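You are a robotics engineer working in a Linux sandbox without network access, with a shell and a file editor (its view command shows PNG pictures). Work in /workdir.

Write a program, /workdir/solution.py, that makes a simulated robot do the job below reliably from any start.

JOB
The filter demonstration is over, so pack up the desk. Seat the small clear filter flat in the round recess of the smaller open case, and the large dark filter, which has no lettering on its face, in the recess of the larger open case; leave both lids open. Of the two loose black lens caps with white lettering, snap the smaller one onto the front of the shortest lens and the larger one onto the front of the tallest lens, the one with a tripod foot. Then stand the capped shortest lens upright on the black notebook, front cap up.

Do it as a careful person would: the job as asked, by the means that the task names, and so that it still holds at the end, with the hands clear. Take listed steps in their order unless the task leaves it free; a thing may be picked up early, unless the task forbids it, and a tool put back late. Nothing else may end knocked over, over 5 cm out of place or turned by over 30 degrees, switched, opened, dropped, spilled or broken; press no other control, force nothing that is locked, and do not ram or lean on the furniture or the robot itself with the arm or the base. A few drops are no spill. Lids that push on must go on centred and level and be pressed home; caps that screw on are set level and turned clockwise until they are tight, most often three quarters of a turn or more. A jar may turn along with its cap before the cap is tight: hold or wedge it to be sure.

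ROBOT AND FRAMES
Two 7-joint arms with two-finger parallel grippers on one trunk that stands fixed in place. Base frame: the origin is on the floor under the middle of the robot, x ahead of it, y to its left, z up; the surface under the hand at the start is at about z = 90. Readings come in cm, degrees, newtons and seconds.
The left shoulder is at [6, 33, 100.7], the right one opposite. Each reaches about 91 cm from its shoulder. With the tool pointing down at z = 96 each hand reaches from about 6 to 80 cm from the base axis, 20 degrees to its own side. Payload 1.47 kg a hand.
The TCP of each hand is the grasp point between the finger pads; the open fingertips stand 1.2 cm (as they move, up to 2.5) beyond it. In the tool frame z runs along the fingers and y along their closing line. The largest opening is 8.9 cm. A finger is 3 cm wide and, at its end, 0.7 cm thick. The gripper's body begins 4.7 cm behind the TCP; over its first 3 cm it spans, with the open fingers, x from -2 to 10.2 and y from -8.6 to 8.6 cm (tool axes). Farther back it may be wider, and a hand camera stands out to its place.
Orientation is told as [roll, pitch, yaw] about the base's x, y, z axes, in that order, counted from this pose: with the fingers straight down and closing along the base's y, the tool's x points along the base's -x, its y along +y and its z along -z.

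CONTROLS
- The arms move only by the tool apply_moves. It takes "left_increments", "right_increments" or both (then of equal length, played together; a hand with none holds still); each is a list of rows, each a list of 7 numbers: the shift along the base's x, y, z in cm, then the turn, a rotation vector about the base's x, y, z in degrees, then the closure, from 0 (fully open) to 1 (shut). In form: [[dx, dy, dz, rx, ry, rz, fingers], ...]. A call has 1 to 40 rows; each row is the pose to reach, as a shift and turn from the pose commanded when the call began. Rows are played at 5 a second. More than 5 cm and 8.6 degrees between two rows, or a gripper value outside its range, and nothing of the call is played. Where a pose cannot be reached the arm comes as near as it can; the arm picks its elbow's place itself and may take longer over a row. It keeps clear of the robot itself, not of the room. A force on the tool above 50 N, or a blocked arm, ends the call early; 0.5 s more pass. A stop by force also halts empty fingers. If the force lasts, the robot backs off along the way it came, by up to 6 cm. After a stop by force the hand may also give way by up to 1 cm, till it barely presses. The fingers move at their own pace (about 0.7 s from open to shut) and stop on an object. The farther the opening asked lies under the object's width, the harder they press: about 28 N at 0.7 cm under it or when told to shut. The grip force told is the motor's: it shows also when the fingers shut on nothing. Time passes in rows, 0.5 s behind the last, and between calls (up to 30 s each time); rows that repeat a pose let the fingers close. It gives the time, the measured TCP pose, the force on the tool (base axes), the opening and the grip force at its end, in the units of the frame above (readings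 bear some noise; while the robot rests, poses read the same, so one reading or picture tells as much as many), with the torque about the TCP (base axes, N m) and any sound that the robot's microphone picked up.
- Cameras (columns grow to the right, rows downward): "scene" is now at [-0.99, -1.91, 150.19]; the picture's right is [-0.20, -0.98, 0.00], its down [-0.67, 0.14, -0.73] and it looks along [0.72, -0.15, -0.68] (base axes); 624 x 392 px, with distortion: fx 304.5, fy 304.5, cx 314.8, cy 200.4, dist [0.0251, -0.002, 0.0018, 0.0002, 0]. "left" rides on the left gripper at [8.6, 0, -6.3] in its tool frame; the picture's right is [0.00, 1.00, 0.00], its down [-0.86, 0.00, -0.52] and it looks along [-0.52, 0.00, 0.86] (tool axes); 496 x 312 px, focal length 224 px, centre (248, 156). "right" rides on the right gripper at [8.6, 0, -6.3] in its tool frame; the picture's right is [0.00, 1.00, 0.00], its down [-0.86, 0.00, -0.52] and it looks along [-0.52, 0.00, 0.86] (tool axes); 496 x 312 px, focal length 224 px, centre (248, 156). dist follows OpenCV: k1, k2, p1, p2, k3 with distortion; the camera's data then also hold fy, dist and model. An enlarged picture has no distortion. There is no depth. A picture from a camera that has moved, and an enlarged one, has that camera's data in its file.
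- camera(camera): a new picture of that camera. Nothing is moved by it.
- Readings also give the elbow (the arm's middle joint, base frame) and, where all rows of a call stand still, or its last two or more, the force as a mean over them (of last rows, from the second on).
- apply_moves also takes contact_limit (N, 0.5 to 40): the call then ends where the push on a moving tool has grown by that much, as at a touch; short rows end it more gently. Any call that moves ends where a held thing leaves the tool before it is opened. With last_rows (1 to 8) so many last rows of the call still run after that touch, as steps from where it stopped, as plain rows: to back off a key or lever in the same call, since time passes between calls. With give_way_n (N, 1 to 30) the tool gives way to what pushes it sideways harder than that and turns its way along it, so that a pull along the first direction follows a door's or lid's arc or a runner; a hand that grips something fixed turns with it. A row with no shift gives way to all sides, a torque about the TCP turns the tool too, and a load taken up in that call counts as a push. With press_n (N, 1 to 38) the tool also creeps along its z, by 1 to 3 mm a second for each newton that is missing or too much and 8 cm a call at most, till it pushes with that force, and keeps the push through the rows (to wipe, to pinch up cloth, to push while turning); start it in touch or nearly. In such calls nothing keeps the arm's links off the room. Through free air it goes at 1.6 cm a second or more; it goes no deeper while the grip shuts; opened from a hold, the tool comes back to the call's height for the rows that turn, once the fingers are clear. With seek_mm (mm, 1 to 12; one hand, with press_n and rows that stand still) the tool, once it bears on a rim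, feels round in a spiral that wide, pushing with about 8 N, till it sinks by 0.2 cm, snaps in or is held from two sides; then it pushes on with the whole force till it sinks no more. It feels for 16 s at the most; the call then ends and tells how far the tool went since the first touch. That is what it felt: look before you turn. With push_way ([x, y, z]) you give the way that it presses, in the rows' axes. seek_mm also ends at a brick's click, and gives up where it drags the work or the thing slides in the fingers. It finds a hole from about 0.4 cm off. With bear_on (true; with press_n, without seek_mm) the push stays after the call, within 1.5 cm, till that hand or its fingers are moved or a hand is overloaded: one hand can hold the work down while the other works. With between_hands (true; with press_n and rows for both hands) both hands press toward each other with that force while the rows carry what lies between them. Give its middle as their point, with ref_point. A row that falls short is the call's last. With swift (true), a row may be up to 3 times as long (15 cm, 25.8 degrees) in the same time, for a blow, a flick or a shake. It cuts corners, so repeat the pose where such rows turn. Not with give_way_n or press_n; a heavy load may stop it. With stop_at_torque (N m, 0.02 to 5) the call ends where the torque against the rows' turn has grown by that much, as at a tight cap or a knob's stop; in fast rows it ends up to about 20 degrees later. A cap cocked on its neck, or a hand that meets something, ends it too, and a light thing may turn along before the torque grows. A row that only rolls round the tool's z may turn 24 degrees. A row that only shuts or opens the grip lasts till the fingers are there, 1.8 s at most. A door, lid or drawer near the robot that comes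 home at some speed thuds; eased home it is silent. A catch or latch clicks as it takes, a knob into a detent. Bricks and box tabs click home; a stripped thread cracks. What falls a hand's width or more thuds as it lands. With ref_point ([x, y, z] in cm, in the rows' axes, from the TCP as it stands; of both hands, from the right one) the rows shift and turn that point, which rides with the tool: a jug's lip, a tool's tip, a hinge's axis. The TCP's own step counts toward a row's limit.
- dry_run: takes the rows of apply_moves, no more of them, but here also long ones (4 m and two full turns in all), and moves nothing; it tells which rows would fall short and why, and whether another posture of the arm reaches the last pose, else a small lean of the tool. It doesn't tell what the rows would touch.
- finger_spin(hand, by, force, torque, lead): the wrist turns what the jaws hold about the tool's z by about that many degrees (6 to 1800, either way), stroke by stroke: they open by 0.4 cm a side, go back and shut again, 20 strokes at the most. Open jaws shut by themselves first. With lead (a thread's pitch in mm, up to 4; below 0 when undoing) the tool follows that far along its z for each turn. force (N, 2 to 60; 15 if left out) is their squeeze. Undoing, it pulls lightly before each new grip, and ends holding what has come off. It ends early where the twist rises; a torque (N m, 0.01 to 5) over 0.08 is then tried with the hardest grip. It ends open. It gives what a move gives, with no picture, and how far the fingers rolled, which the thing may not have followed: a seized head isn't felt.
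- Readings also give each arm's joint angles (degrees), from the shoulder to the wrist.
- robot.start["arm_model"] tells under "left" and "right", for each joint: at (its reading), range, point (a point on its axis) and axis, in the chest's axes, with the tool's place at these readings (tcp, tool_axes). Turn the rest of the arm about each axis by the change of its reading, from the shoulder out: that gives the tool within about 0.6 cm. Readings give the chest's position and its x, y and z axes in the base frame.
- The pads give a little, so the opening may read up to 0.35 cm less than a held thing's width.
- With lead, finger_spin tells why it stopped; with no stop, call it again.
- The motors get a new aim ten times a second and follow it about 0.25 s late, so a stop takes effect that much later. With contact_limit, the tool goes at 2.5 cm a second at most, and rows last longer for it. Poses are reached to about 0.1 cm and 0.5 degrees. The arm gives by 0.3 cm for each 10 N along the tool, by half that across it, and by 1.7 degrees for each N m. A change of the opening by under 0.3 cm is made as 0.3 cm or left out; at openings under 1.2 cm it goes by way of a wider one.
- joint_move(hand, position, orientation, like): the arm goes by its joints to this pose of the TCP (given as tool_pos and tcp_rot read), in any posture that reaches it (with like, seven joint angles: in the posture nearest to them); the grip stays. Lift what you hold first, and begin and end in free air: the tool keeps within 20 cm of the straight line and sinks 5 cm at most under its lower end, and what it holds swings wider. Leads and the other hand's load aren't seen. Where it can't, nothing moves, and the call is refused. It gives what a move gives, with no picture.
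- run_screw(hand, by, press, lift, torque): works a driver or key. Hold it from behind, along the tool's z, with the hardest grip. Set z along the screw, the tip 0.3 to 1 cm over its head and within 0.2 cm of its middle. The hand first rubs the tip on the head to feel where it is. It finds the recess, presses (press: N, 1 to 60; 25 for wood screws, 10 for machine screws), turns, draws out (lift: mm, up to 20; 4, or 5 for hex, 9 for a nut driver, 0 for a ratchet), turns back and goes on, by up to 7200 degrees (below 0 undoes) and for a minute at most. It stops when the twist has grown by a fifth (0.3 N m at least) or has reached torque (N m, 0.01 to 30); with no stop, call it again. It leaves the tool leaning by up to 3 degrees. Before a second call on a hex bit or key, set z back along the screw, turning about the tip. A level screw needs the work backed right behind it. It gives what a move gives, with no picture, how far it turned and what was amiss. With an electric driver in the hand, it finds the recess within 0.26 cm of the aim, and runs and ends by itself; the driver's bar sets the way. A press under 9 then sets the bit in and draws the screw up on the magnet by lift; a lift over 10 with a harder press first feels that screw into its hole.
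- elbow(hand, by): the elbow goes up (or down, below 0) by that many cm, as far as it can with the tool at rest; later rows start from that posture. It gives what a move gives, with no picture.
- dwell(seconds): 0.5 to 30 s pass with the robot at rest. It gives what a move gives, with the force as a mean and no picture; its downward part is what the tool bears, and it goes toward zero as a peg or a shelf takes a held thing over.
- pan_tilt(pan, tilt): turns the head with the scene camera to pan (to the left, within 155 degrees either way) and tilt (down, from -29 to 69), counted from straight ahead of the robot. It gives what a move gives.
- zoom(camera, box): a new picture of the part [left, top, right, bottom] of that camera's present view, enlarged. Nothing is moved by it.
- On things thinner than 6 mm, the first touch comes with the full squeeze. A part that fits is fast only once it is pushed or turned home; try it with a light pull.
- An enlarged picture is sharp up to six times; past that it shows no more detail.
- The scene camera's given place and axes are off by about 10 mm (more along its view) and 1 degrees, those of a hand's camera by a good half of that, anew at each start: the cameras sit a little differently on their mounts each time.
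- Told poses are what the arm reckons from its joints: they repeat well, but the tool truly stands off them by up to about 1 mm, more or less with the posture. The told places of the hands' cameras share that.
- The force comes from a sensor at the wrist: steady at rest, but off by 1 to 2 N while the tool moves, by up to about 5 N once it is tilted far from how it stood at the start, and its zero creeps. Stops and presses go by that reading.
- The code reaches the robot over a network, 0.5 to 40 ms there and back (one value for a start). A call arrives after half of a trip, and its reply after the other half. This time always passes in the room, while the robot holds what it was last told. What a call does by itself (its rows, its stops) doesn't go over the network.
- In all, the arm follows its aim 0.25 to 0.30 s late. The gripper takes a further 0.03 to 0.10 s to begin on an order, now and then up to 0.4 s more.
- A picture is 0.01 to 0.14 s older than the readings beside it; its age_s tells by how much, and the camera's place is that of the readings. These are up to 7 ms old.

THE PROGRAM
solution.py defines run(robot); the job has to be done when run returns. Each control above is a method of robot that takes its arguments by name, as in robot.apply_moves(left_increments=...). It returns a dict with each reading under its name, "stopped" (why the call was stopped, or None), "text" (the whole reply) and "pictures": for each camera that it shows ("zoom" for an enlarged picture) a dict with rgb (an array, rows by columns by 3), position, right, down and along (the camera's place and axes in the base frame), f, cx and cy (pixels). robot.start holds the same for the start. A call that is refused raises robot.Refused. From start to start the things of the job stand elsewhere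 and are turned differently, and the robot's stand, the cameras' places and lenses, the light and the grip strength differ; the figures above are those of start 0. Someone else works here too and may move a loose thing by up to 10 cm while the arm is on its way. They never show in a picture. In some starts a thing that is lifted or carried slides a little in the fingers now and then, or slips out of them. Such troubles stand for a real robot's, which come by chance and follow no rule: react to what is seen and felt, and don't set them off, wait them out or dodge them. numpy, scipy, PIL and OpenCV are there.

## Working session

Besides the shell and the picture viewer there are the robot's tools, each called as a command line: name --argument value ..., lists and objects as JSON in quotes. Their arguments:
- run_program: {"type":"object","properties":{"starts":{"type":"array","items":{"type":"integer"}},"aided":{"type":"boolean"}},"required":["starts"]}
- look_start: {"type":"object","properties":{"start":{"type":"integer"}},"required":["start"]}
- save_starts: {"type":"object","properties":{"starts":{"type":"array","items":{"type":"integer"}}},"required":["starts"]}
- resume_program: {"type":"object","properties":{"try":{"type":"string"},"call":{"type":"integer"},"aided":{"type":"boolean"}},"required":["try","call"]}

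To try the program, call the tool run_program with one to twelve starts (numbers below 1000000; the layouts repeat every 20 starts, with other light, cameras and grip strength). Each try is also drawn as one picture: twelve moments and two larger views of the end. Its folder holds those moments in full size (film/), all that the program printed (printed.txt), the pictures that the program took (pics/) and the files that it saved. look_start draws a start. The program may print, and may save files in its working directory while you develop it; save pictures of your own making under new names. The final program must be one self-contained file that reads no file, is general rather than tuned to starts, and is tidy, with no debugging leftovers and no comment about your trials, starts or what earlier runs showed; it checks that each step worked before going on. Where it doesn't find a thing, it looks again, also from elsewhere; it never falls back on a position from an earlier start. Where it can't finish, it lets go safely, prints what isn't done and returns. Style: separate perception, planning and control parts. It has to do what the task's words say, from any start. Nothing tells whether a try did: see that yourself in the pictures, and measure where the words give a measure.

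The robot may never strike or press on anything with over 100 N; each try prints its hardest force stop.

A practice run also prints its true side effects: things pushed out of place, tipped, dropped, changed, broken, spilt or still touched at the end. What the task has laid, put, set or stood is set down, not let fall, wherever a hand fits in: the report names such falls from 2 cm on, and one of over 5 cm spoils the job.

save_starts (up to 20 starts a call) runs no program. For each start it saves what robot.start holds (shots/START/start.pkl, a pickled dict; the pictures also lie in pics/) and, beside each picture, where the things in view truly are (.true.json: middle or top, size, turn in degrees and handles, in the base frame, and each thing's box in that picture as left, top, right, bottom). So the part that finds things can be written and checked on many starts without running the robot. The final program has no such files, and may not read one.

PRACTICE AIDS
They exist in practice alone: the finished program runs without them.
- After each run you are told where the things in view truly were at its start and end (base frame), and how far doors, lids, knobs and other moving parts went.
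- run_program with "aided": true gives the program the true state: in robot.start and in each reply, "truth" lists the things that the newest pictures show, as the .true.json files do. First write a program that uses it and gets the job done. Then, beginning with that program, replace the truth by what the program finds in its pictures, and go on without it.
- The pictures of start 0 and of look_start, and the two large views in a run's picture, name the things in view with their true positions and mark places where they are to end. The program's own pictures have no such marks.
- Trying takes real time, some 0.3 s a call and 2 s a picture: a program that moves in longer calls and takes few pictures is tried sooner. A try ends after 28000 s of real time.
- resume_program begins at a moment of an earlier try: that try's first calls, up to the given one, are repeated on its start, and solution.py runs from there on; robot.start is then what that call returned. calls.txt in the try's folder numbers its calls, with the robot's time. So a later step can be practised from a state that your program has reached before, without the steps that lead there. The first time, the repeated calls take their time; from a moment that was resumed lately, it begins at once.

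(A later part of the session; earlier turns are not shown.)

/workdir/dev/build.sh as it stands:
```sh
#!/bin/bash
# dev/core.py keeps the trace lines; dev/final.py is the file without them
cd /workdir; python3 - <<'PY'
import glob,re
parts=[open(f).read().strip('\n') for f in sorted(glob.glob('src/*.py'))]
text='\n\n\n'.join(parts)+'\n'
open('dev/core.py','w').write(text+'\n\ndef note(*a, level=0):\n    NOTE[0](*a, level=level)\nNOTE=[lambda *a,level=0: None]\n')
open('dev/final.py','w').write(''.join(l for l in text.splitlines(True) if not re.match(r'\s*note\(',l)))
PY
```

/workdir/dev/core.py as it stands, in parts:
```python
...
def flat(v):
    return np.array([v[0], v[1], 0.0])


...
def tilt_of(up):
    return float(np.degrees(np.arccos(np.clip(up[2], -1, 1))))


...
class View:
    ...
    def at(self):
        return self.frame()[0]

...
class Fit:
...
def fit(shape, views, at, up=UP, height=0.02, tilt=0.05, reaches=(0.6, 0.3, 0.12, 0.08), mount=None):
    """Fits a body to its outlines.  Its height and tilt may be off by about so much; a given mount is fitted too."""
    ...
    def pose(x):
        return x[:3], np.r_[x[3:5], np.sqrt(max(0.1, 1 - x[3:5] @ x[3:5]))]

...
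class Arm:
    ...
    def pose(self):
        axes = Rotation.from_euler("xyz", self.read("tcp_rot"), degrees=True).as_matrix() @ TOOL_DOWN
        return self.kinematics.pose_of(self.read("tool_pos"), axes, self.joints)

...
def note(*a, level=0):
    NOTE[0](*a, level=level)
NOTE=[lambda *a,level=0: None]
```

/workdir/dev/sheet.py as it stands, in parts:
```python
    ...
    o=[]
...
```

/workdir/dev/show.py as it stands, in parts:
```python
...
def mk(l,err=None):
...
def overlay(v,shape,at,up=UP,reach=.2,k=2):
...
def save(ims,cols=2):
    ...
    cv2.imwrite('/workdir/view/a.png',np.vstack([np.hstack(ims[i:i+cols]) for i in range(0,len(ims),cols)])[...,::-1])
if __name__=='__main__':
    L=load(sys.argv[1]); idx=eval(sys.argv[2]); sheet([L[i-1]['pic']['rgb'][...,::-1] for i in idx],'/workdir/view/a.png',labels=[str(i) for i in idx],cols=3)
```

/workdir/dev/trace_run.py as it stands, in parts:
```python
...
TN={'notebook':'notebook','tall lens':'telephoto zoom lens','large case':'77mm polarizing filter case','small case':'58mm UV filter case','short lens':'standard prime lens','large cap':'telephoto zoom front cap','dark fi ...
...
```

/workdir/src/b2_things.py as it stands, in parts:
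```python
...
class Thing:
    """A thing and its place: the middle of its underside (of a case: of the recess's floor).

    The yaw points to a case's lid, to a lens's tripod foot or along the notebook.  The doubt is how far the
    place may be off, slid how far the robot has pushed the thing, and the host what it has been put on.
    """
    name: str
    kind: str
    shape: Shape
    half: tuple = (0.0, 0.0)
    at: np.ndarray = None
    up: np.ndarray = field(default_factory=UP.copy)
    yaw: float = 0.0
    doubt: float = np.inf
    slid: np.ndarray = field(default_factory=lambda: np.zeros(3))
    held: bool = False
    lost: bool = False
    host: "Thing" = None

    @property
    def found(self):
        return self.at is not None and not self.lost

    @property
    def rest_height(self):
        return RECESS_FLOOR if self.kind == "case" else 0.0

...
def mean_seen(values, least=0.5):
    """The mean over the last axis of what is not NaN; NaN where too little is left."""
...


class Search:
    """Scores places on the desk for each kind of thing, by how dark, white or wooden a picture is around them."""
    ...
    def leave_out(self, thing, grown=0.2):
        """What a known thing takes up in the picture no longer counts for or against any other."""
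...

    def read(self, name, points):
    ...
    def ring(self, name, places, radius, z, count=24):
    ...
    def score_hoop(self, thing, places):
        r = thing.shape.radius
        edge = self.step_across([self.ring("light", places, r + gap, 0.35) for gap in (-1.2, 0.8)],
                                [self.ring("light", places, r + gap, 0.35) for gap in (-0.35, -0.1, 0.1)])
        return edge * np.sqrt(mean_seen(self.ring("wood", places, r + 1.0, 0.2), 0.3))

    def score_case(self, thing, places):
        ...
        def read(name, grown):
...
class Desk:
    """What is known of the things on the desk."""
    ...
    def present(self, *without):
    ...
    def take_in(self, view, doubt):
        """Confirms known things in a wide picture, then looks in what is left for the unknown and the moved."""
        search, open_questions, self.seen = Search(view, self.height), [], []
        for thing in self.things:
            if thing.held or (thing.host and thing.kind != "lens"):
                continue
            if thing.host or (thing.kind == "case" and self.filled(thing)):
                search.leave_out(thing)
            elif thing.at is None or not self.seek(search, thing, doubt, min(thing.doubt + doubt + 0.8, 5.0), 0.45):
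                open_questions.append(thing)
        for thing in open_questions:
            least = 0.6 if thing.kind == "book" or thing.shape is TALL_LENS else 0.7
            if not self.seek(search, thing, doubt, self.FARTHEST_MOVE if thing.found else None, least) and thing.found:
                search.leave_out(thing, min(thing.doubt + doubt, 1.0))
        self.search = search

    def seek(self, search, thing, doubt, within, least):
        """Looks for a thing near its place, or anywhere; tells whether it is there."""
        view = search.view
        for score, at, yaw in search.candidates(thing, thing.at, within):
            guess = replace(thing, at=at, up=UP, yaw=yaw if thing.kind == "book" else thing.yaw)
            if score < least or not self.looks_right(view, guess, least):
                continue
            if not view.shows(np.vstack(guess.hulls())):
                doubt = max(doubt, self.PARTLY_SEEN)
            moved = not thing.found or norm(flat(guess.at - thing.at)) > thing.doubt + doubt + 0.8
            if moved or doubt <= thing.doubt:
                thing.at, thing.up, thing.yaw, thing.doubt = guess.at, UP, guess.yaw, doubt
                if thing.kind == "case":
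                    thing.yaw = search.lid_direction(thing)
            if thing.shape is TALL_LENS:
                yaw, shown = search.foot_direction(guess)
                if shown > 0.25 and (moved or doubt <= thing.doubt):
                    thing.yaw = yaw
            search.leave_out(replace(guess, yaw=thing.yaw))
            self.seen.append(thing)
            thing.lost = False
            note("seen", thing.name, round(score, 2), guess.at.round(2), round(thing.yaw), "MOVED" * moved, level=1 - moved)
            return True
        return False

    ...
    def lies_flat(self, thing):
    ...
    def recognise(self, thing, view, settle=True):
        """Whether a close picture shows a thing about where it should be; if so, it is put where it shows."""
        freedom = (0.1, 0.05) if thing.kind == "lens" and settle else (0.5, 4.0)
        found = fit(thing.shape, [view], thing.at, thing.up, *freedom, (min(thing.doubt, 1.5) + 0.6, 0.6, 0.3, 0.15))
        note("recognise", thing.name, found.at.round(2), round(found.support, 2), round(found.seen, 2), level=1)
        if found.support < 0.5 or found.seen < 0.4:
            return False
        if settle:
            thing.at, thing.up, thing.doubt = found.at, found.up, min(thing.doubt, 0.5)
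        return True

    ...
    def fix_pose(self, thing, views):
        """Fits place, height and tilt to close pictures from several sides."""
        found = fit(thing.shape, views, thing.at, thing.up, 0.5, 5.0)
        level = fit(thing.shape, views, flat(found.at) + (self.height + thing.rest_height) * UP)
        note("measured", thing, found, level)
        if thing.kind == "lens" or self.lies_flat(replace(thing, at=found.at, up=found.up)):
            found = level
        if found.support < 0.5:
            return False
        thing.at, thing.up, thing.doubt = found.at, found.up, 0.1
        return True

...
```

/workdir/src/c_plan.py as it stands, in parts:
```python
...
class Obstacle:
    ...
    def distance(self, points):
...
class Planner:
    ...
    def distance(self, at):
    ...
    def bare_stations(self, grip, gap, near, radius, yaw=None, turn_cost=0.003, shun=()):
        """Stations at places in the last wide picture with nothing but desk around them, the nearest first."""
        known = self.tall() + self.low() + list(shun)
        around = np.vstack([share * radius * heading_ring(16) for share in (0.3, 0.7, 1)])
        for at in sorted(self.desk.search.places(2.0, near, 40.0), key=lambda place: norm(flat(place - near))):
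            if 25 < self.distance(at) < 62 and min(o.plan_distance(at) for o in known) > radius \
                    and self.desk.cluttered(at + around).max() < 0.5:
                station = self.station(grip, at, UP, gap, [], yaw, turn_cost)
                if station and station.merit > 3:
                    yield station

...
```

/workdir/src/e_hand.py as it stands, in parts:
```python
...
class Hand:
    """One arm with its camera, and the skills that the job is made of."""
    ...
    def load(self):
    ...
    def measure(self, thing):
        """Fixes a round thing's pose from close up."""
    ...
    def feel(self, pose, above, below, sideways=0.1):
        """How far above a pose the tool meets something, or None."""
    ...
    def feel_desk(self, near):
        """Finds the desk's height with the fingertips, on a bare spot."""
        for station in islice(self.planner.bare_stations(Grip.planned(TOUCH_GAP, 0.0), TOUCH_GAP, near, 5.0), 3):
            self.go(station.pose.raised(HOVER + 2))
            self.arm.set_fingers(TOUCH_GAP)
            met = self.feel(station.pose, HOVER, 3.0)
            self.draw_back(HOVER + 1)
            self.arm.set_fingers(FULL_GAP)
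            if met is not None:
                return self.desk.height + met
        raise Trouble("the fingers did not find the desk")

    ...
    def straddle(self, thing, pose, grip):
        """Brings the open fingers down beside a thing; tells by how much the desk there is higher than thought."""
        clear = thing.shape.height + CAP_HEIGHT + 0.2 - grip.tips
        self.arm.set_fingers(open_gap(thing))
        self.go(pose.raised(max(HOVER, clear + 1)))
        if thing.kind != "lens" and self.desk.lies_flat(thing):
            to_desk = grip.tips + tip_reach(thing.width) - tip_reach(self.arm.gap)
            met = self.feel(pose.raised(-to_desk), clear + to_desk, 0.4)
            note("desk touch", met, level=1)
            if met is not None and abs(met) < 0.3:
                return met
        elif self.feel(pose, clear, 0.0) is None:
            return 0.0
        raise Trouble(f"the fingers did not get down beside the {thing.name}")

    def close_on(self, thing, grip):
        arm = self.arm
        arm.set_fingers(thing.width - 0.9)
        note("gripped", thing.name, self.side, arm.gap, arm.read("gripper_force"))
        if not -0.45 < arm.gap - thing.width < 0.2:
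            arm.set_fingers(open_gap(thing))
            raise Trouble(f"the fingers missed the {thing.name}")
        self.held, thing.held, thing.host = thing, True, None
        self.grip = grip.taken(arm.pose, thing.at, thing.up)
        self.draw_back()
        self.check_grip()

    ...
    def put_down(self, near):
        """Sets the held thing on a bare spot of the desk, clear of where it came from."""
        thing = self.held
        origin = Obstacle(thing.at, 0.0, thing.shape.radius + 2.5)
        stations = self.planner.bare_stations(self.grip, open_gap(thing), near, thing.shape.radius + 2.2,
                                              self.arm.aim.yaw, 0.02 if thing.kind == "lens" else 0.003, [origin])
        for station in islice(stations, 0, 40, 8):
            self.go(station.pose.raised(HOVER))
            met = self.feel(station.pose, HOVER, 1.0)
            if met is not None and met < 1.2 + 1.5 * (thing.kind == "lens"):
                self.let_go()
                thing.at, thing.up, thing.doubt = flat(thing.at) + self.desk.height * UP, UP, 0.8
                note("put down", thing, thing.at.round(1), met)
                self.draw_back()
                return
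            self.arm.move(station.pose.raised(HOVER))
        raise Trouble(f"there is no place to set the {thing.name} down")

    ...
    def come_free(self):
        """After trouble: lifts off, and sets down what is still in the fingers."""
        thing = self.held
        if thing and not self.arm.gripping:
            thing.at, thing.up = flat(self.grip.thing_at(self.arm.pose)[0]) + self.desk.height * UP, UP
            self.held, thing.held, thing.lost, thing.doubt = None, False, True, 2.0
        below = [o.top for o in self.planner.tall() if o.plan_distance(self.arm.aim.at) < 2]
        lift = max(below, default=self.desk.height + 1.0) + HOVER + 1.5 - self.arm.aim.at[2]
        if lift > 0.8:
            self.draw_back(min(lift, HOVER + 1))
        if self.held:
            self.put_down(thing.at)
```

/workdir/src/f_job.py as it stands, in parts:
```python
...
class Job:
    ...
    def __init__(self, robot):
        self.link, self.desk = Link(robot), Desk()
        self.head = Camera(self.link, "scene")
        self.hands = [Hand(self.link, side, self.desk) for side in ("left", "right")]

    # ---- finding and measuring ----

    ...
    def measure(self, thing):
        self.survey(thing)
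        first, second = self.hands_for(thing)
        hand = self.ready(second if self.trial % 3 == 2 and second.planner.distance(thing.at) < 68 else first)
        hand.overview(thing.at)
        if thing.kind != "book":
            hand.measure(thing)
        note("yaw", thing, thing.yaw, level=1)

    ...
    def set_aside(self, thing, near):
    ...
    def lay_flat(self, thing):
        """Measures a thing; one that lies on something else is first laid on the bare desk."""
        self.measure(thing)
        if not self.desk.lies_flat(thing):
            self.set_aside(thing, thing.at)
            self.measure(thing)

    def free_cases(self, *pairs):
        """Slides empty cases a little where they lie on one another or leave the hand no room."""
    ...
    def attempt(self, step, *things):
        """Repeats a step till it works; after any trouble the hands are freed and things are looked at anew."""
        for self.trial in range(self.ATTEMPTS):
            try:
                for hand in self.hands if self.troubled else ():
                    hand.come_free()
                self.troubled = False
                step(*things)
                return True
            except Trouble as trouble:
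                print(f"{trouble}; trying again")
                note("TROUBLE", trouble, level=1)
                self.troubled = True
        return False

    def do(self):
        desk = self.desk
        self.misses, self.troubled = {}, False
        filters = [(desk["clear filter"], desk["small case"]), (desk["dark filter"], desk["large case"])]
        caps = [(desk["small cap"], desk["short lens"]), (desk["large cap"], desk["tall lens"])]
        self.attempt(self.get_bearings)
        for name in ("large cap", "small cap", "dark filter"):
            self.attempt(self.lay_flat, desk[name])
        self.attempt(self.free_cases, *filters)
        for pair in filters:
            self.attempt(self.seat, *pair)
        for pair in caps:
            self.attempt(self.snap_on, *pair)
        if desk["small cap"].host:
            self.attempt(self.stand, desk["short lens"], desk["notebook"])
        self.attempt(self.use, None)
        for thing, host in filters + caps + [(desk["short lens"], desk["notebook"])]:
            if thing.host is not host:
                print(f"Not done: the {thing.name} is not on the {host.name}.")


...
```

View /workdir/view/a.png

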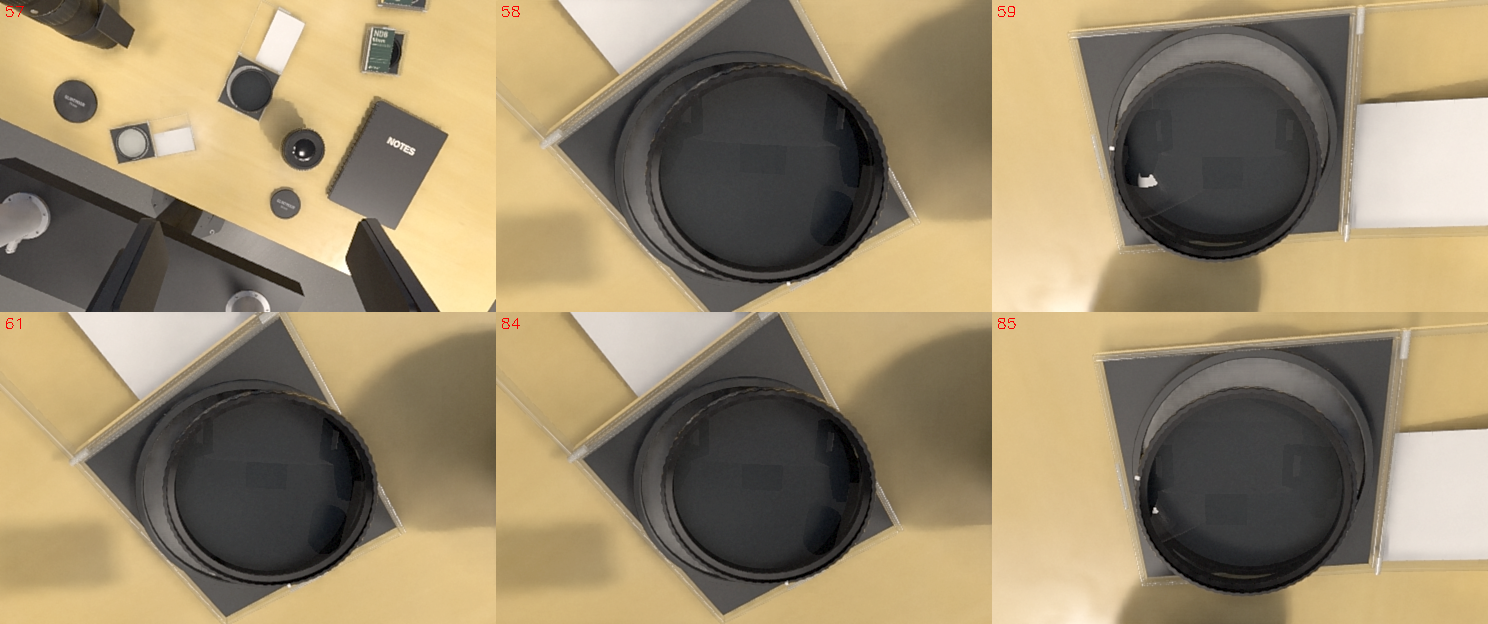

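```bash
cd /workdir; cat > dev/ed.py <<'E'
def sub(f,a,b,n=1):
    p='/workdir/src/'+f; s=open(p).read()
    assert s.count(a)>=1,(f,a)
    assert n==0 or s.count(a)==n,(f,a,s.count(a))
    open(p,'w').write(s.replace(a,b))
E
cd dev; python3 - <<'E'
from ed import sub
sub('b2_things.py','''    place may be off, slid how far the robot has pushed the thing, and the host what it has been put on.
''','''    place may be off, slid how far the robot has pushed the thing, and the host what it has been put on.
    A fallen thing has slipped out of the fingers and may lie on anything.
''')
sub('b2_things.py','''    lost: bool = False
''','''    lost: bool = False
    fallen: bool = False
''')
sub('b2_things.py','''        return edge * np.sqrt(mean_seen(self.ring("wood", places, r + 1.0, 0.2), 0.3))
''','''        return edge if thing.fallen else edge * np.sqrt(mean_seen(self.ring("wood", places, r + 1.0, 0.2), 0.3))
''')
sub('b2_things.py','''        for thing in self.things:
            if thing.held or (thing.host and thing.kind != "lens"):
                continue
''','''        for thing in self.things:
            if thing.fallen and thing.shape.low and self.seek_fallen(thing, view, doubt):
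                search.leave_out(thing)
        for thing in self.things:
            if thing.held or thing in self.seen or (thing.host and thing.kind != "lens"):
                continue
''')
sub('b2_things.py','''    def seek(self, search, thing, doubt, within, least):
''','''    def seek_fallen(self, thing, view, doubt):
        """Looks for a cap or filter near where it fell, also on the cases and the notebook."""
        search = Search(view, self.height)
        for other in self.present(thing):
            if other.kind not in ("case", "book"):
                search.leave_out(other)
        return self.seek(search, thing, doubt, self.FARTHEST_MOVE if thing.lost else thing.doubt + 2.0, 0.5)

    def seek(self, search, thing, doubt, within, least):
''')
sub('b2_things.py','''        if thing.kind == "lens" or self.lies_flat(replace(thing, at=found.at, up=found.up)):
            found = level
''','''        if tilt_of(found.up) < 7 if thing.kind == "lens" else self.lies_flat(replace(thing, at=found.at)):
            found = level
''')
sub('b2_things.py','''        freedom = (0.1, 0.05) if thing.kind == "lens" and settle else (0.5, 4.0)
''','''        freedom = (0.1, 0.05) if thing.kind == "lens" and settle and not thing.fallen else (0.5, 4.0)
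''')
sub('c_plan.py','''            if 25 < self.distance(at) < 62 and''','''            if 25 < self.distance(at) < 66 and''')
sub('e_hand.py','TOUCH_GAP, near, 5.0), 3)','TOUCH_GAP, near, 2.8), 3)')
sub('e_hand.py','thing.shape.radius + 2.2,','thing.shape.radius + 1.5,')
sub('e_hand.py','''        self.held, thing.held, thing.host = thing, True, None
''','''        self.held, thing.held, thing.fallen, thing.host = thing, True, False, None
''')
sub('e_hand.py','''            self.held, thing.held, thing.lost, thing.doubt = None, False, True, 2.0
''','''            self.held, thing.held, thing.lost, thing.fallen, thing.doubt = None, False, True, True, 2.0
            note("fell", thing, thing.at.round(1), self.arm.pose.at.round(1))
''')
sub('e_hand.py','''        elif self.feel(pose, clear, 0.0) is None:
            return 0.0
''','''        else:
            met = self.feel(pose, clear, 0.0)
            if met is None or met < 0.12:
                return met or 0.0
''')
sub('f_job.py','''        self.hands = [Hand(self.link, side, self.desk) for side in ("left", "right")]
''','''        self.hands = [Hand(self.link, side, self.desk) for side in ("left", "right")]
        self.failures, self.troubled, self.misses = 0, False, {}
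''')
sub('f_job.py','''        self.misses, self.troubled = {}, False
''','')
sub('f_job.py','''        for self.trial in range(self.ATTEMPTS):
            try:
                for hand in self.hands if self.troubled else ():
                    hand.come_free()
                self.troubled = False
                step(*things)
                return True
            except Trouble as trouble:
                print(f"{trouble}; trying again")
                note("TROUBLE", trouble, level=1)
                self.troubled = True
        return False
''','''        self.failures = 0
        while self.failures < self.ATTEMPTS:
            try:
                for hand in self.hands if self.troubled else ():
                    hand.come_free()
                self.troubled = False
                for thing in self.desk.things:
                    if thing.fallen and self.failures:
                        self.lay_flat(thing)
                step(*things)
                return
            except Trouble as trouble:
                print(f"Trouble: {trouble}.")
                note("TROUBLE", trouble, level=1)
                self.failures, self.troubled = self.failures + 1, True
''')
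sub('f_job.py','''            self.set_aside(thing, thing.at)
            self.measure(thing)
''','''            self.set_aside(thing, thing.at)
            self.measure(thing)
        thing.fallen = False
''')
sub('f_job.py','self.trial','self.failures',0)
sub('f_job.py','''        if riding > (0.065 if self.failures < 3 else 0.15):
''','''        if riding > (0.065 if self.failures < 3 else 0.15) + 0.03 * (disc.kind == "dark filter"):
''')
E
cd ..; bash dev/build.sh; cat > dev/t1.py <<'E'
from show import *
L=load('020_start31')
D=Desk(); f=D['dark filter']; f.at=np.array([57.,-7.5,90]); f.fallen=f.lost=True; f.doubt=2
core.NOTE[0]=lambda *a,level=0: print([x if not isinstance(x,Thing) else x.name for x in a])
v=mk(L[56],L[56]['err']); print(D.seek_fallen(f,v,.8),f.at)
vs=[mk(L[i-1],L[i-1]['err']) for i in (84,85)]
for v in vs: print(D.recognise(f,v),f.at,tilt_of(f.up))
print(D.fix_pose(f,vs),f.at,tilt_of(f.up))
save([overlay(v,f.shape,f.at,f.up,k=1.5) for v in vs])
E
cd dev; python3 t1.py
```

```text
['seen', 'dark filter', 1.0, array([ 53.07, -22.34,  90.  ]), 0, 'MOVED']
True [ 53.06535216 -22.33774518  90.        ]
['recognise', 'dark filter', array([ 53.07, -22.34,  90.  ]), 0.0, 0.0]
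False [ 53.06535216 -22.33774518  90.        ] 0.0
['recognise', 'dark filter', array([ 53.07, -22.34,  90.  ]), 0.0, 0.0]
False [ 53.06535216 -22.33774518  90.        ] 0.0
['measured', 'dark filter', Fit(at=array([ 53.06535216, -22.33774518,  90.        ]), up=array([0., 0., 1.]), seen=0.0, support=0.0), Fit(at=array([ 53.06535216, -22.33774518,  90.        ]), up=array([0., 0., 1.]), seen=0.0, support=0.0)]
False [ 53.06535216 -22.33774518  90.        ] 0.0
```

View /workdir/view/a.png

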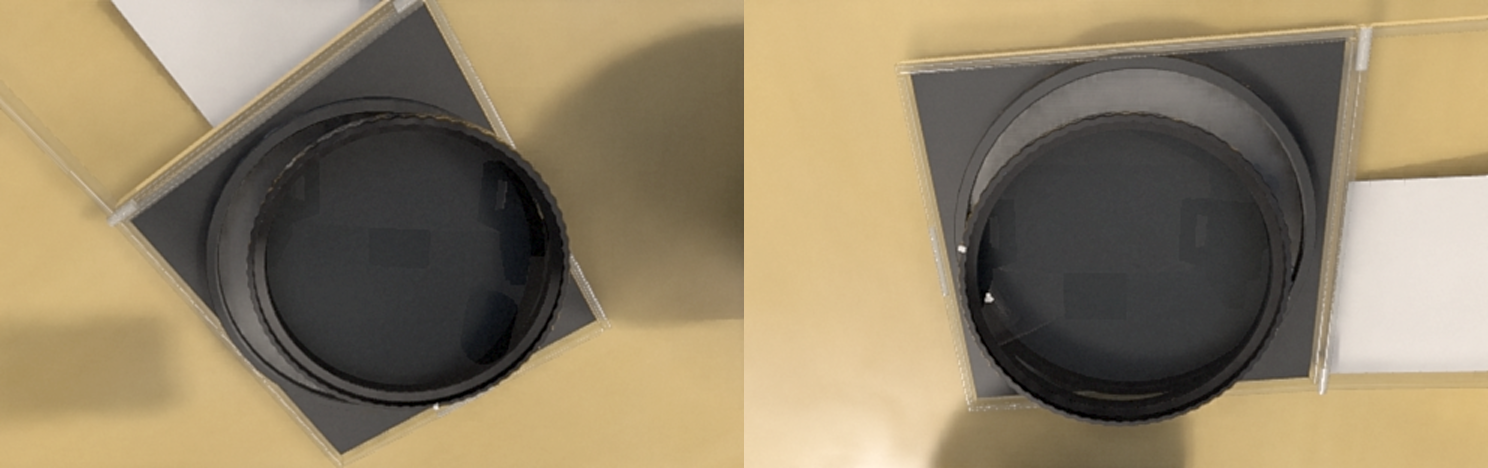

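```bash
cd /workdir; cat >> dev/show.py <<'E'
def known_desk(l,without=()):
    D=Desk()
    for t in D.things:
        x=l['T'].get(TN.get(t.name))
        if x and t.name not in without:
            c=np.array(x.get('top',x.get('centre')),float); t.at=flat(c)+(90+t.rest_height)*UP; t.doubt=.3
            t.yaw=x['yaw']-(90 if t.kind=='case' else 0)
    return D
def loud(): core.NOTE[0]=lambda *a,level=0: print(*[x.name if isinstance(x,Thing) else f'({x.at.round(2)} t{tilt_of(x.up):.1f} s{x.support:.2f} v{x.seen:.2f})' if isinstance(x,Fit) else x for x in a])
E
python3 - <<'E'
s=open('/workdir/dev/show.py').read()
i=s.index("if __name__"); j=s.index("def known_desk")
open('/workdir/dev/show.py','w').write(s[:i]+s[j:]+s[i:j])
E
cat > dev/t1.py <<'E'
from show import *
L=load('020_start31'); loud()
D=known_desk(L[56]); f=D['dark filter']; f.at=np.array([57.,-7.5,90]); f.fallen=f.lost=True; f.doubt=2
v=mk(L[56],L[56]['err']); print(D.seek_fallen(f,v,.8),f.at)
vs=[mk(L[i-1],L[i-1]['err']) for i in (84,85)]
for v in vs: print(D.recognise(f,v),f.at,tilt_of(f.up))
print(D.fix_pose(f,vs),f.at,tilt_of(f.up))
save([overlay(v,f.shape,f.at,f.up,k=1.5) for v in vs])
E
cd dev; python3 t1.py
```

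```text
seen dark filter 0.95 [58.77 -8.75 90.  ] -105 MOVED
True [58.77136307 -8.75216922 90.        ]
recognise dark filter [58.64 -8.75 90.57] 0.82 1.0
True [58.64233585 -8.74814599 90.57411583] 6.207534782437024
recognise dark filter [58.68 -8.84 90.36] 0.84 1.0
True [58.68489263 -8.84054321 90.36323898] 4.5427317675298235
measured dark filter ([58.63 -8.87 90.15] t9.9 s0.38 v1.00) ([58.31 -8.82 90.01] t0.0 s0.38 v1.00)
False [58.68489263 -8.84054321 90.36323898] 4.5427317675298235
```

View /workdir/view/a.png

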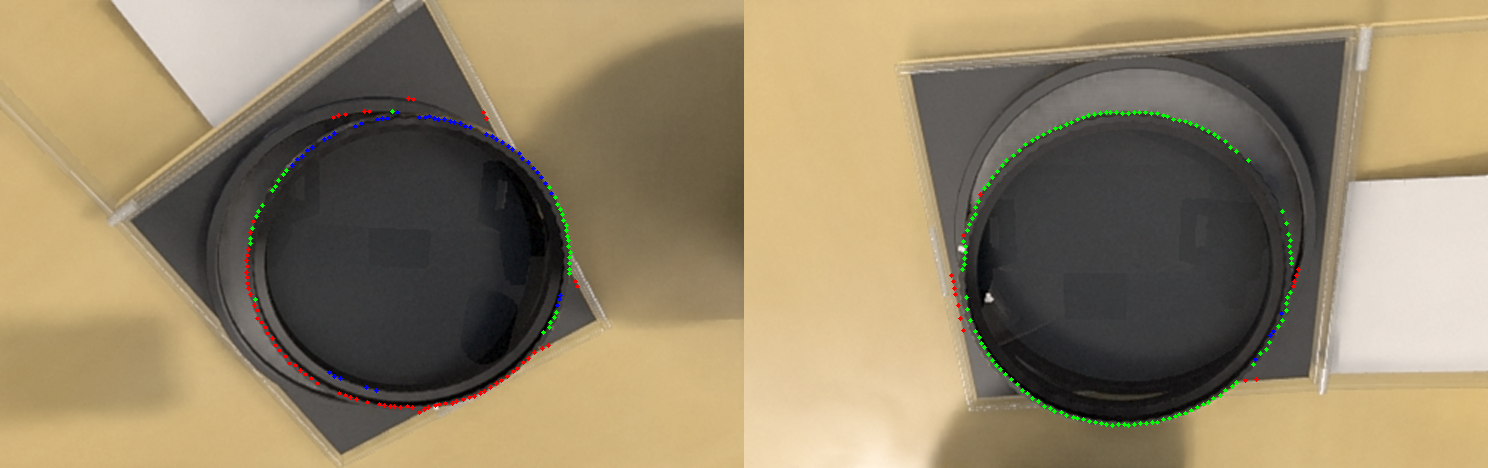

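```bash
cd /workdir; cat >> dev/t1.py <<'E'
for r in ((.6,.3,.12,.08),(.3,.15,.12,.08),(.2,.12,.08),(.3,.2,.2,.12,.08)):
    core.note(r,fit(f.shape,vs,f.at,f.up,.5,5.,r))
E
cd dev; python3 t1.py | tail -4
```

```text
(0.6, 0.3, 0.12, 0.08) ([58.63 -8.87 90.15] t9.9 s0.38 v1.00)
(0.3, 0.15, 0.12, 0.08) ([58.66 -8.78 90.49] t3.6 s0.61 v1.00)
(0.2, 0.12, 0.08) ([58.66 -8.78 90.48] t3.6 s0.57 v1.00)
(0.3, 0.2, 0.2, 0.12, 0.08) ([58.65 -8.78 90.49] t3.7 s0.63 v1.00)
```

```bash
cd /workdir/dev; python3 - <<'E'
from ed import sub
sub('b2_things.py','''        found = fit(thing.shape, views, thing.at, thing.up, 0.5, 5.0)
''','''        found = max((fit(thing.shape, views, thing.at, thing.up, 0.5, 5.0, (first, first / 2, 0.12, 0.08))
                     for first in (0.6, 0.3)), key=lambda result: result.support)
''')
sub('b2_things.py','''        if found.support < 0.5:
            return False
        thing.at, thing.up, thing.doubt = found.at, found.up, 0.1
''','''        if found.support < (0.4 if thing.fallen else 0.5):
            return False
        thing.at, thing.up, thing.doubt = found.at, found.up, 0.1
''')
E
cd ..; bash dev/build.sh; cat solution.py
```

```text
import sys; sys.path.insert(0,'/workdir/dev')
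from trace_run import traced
def run(robot): traced(robot)
```

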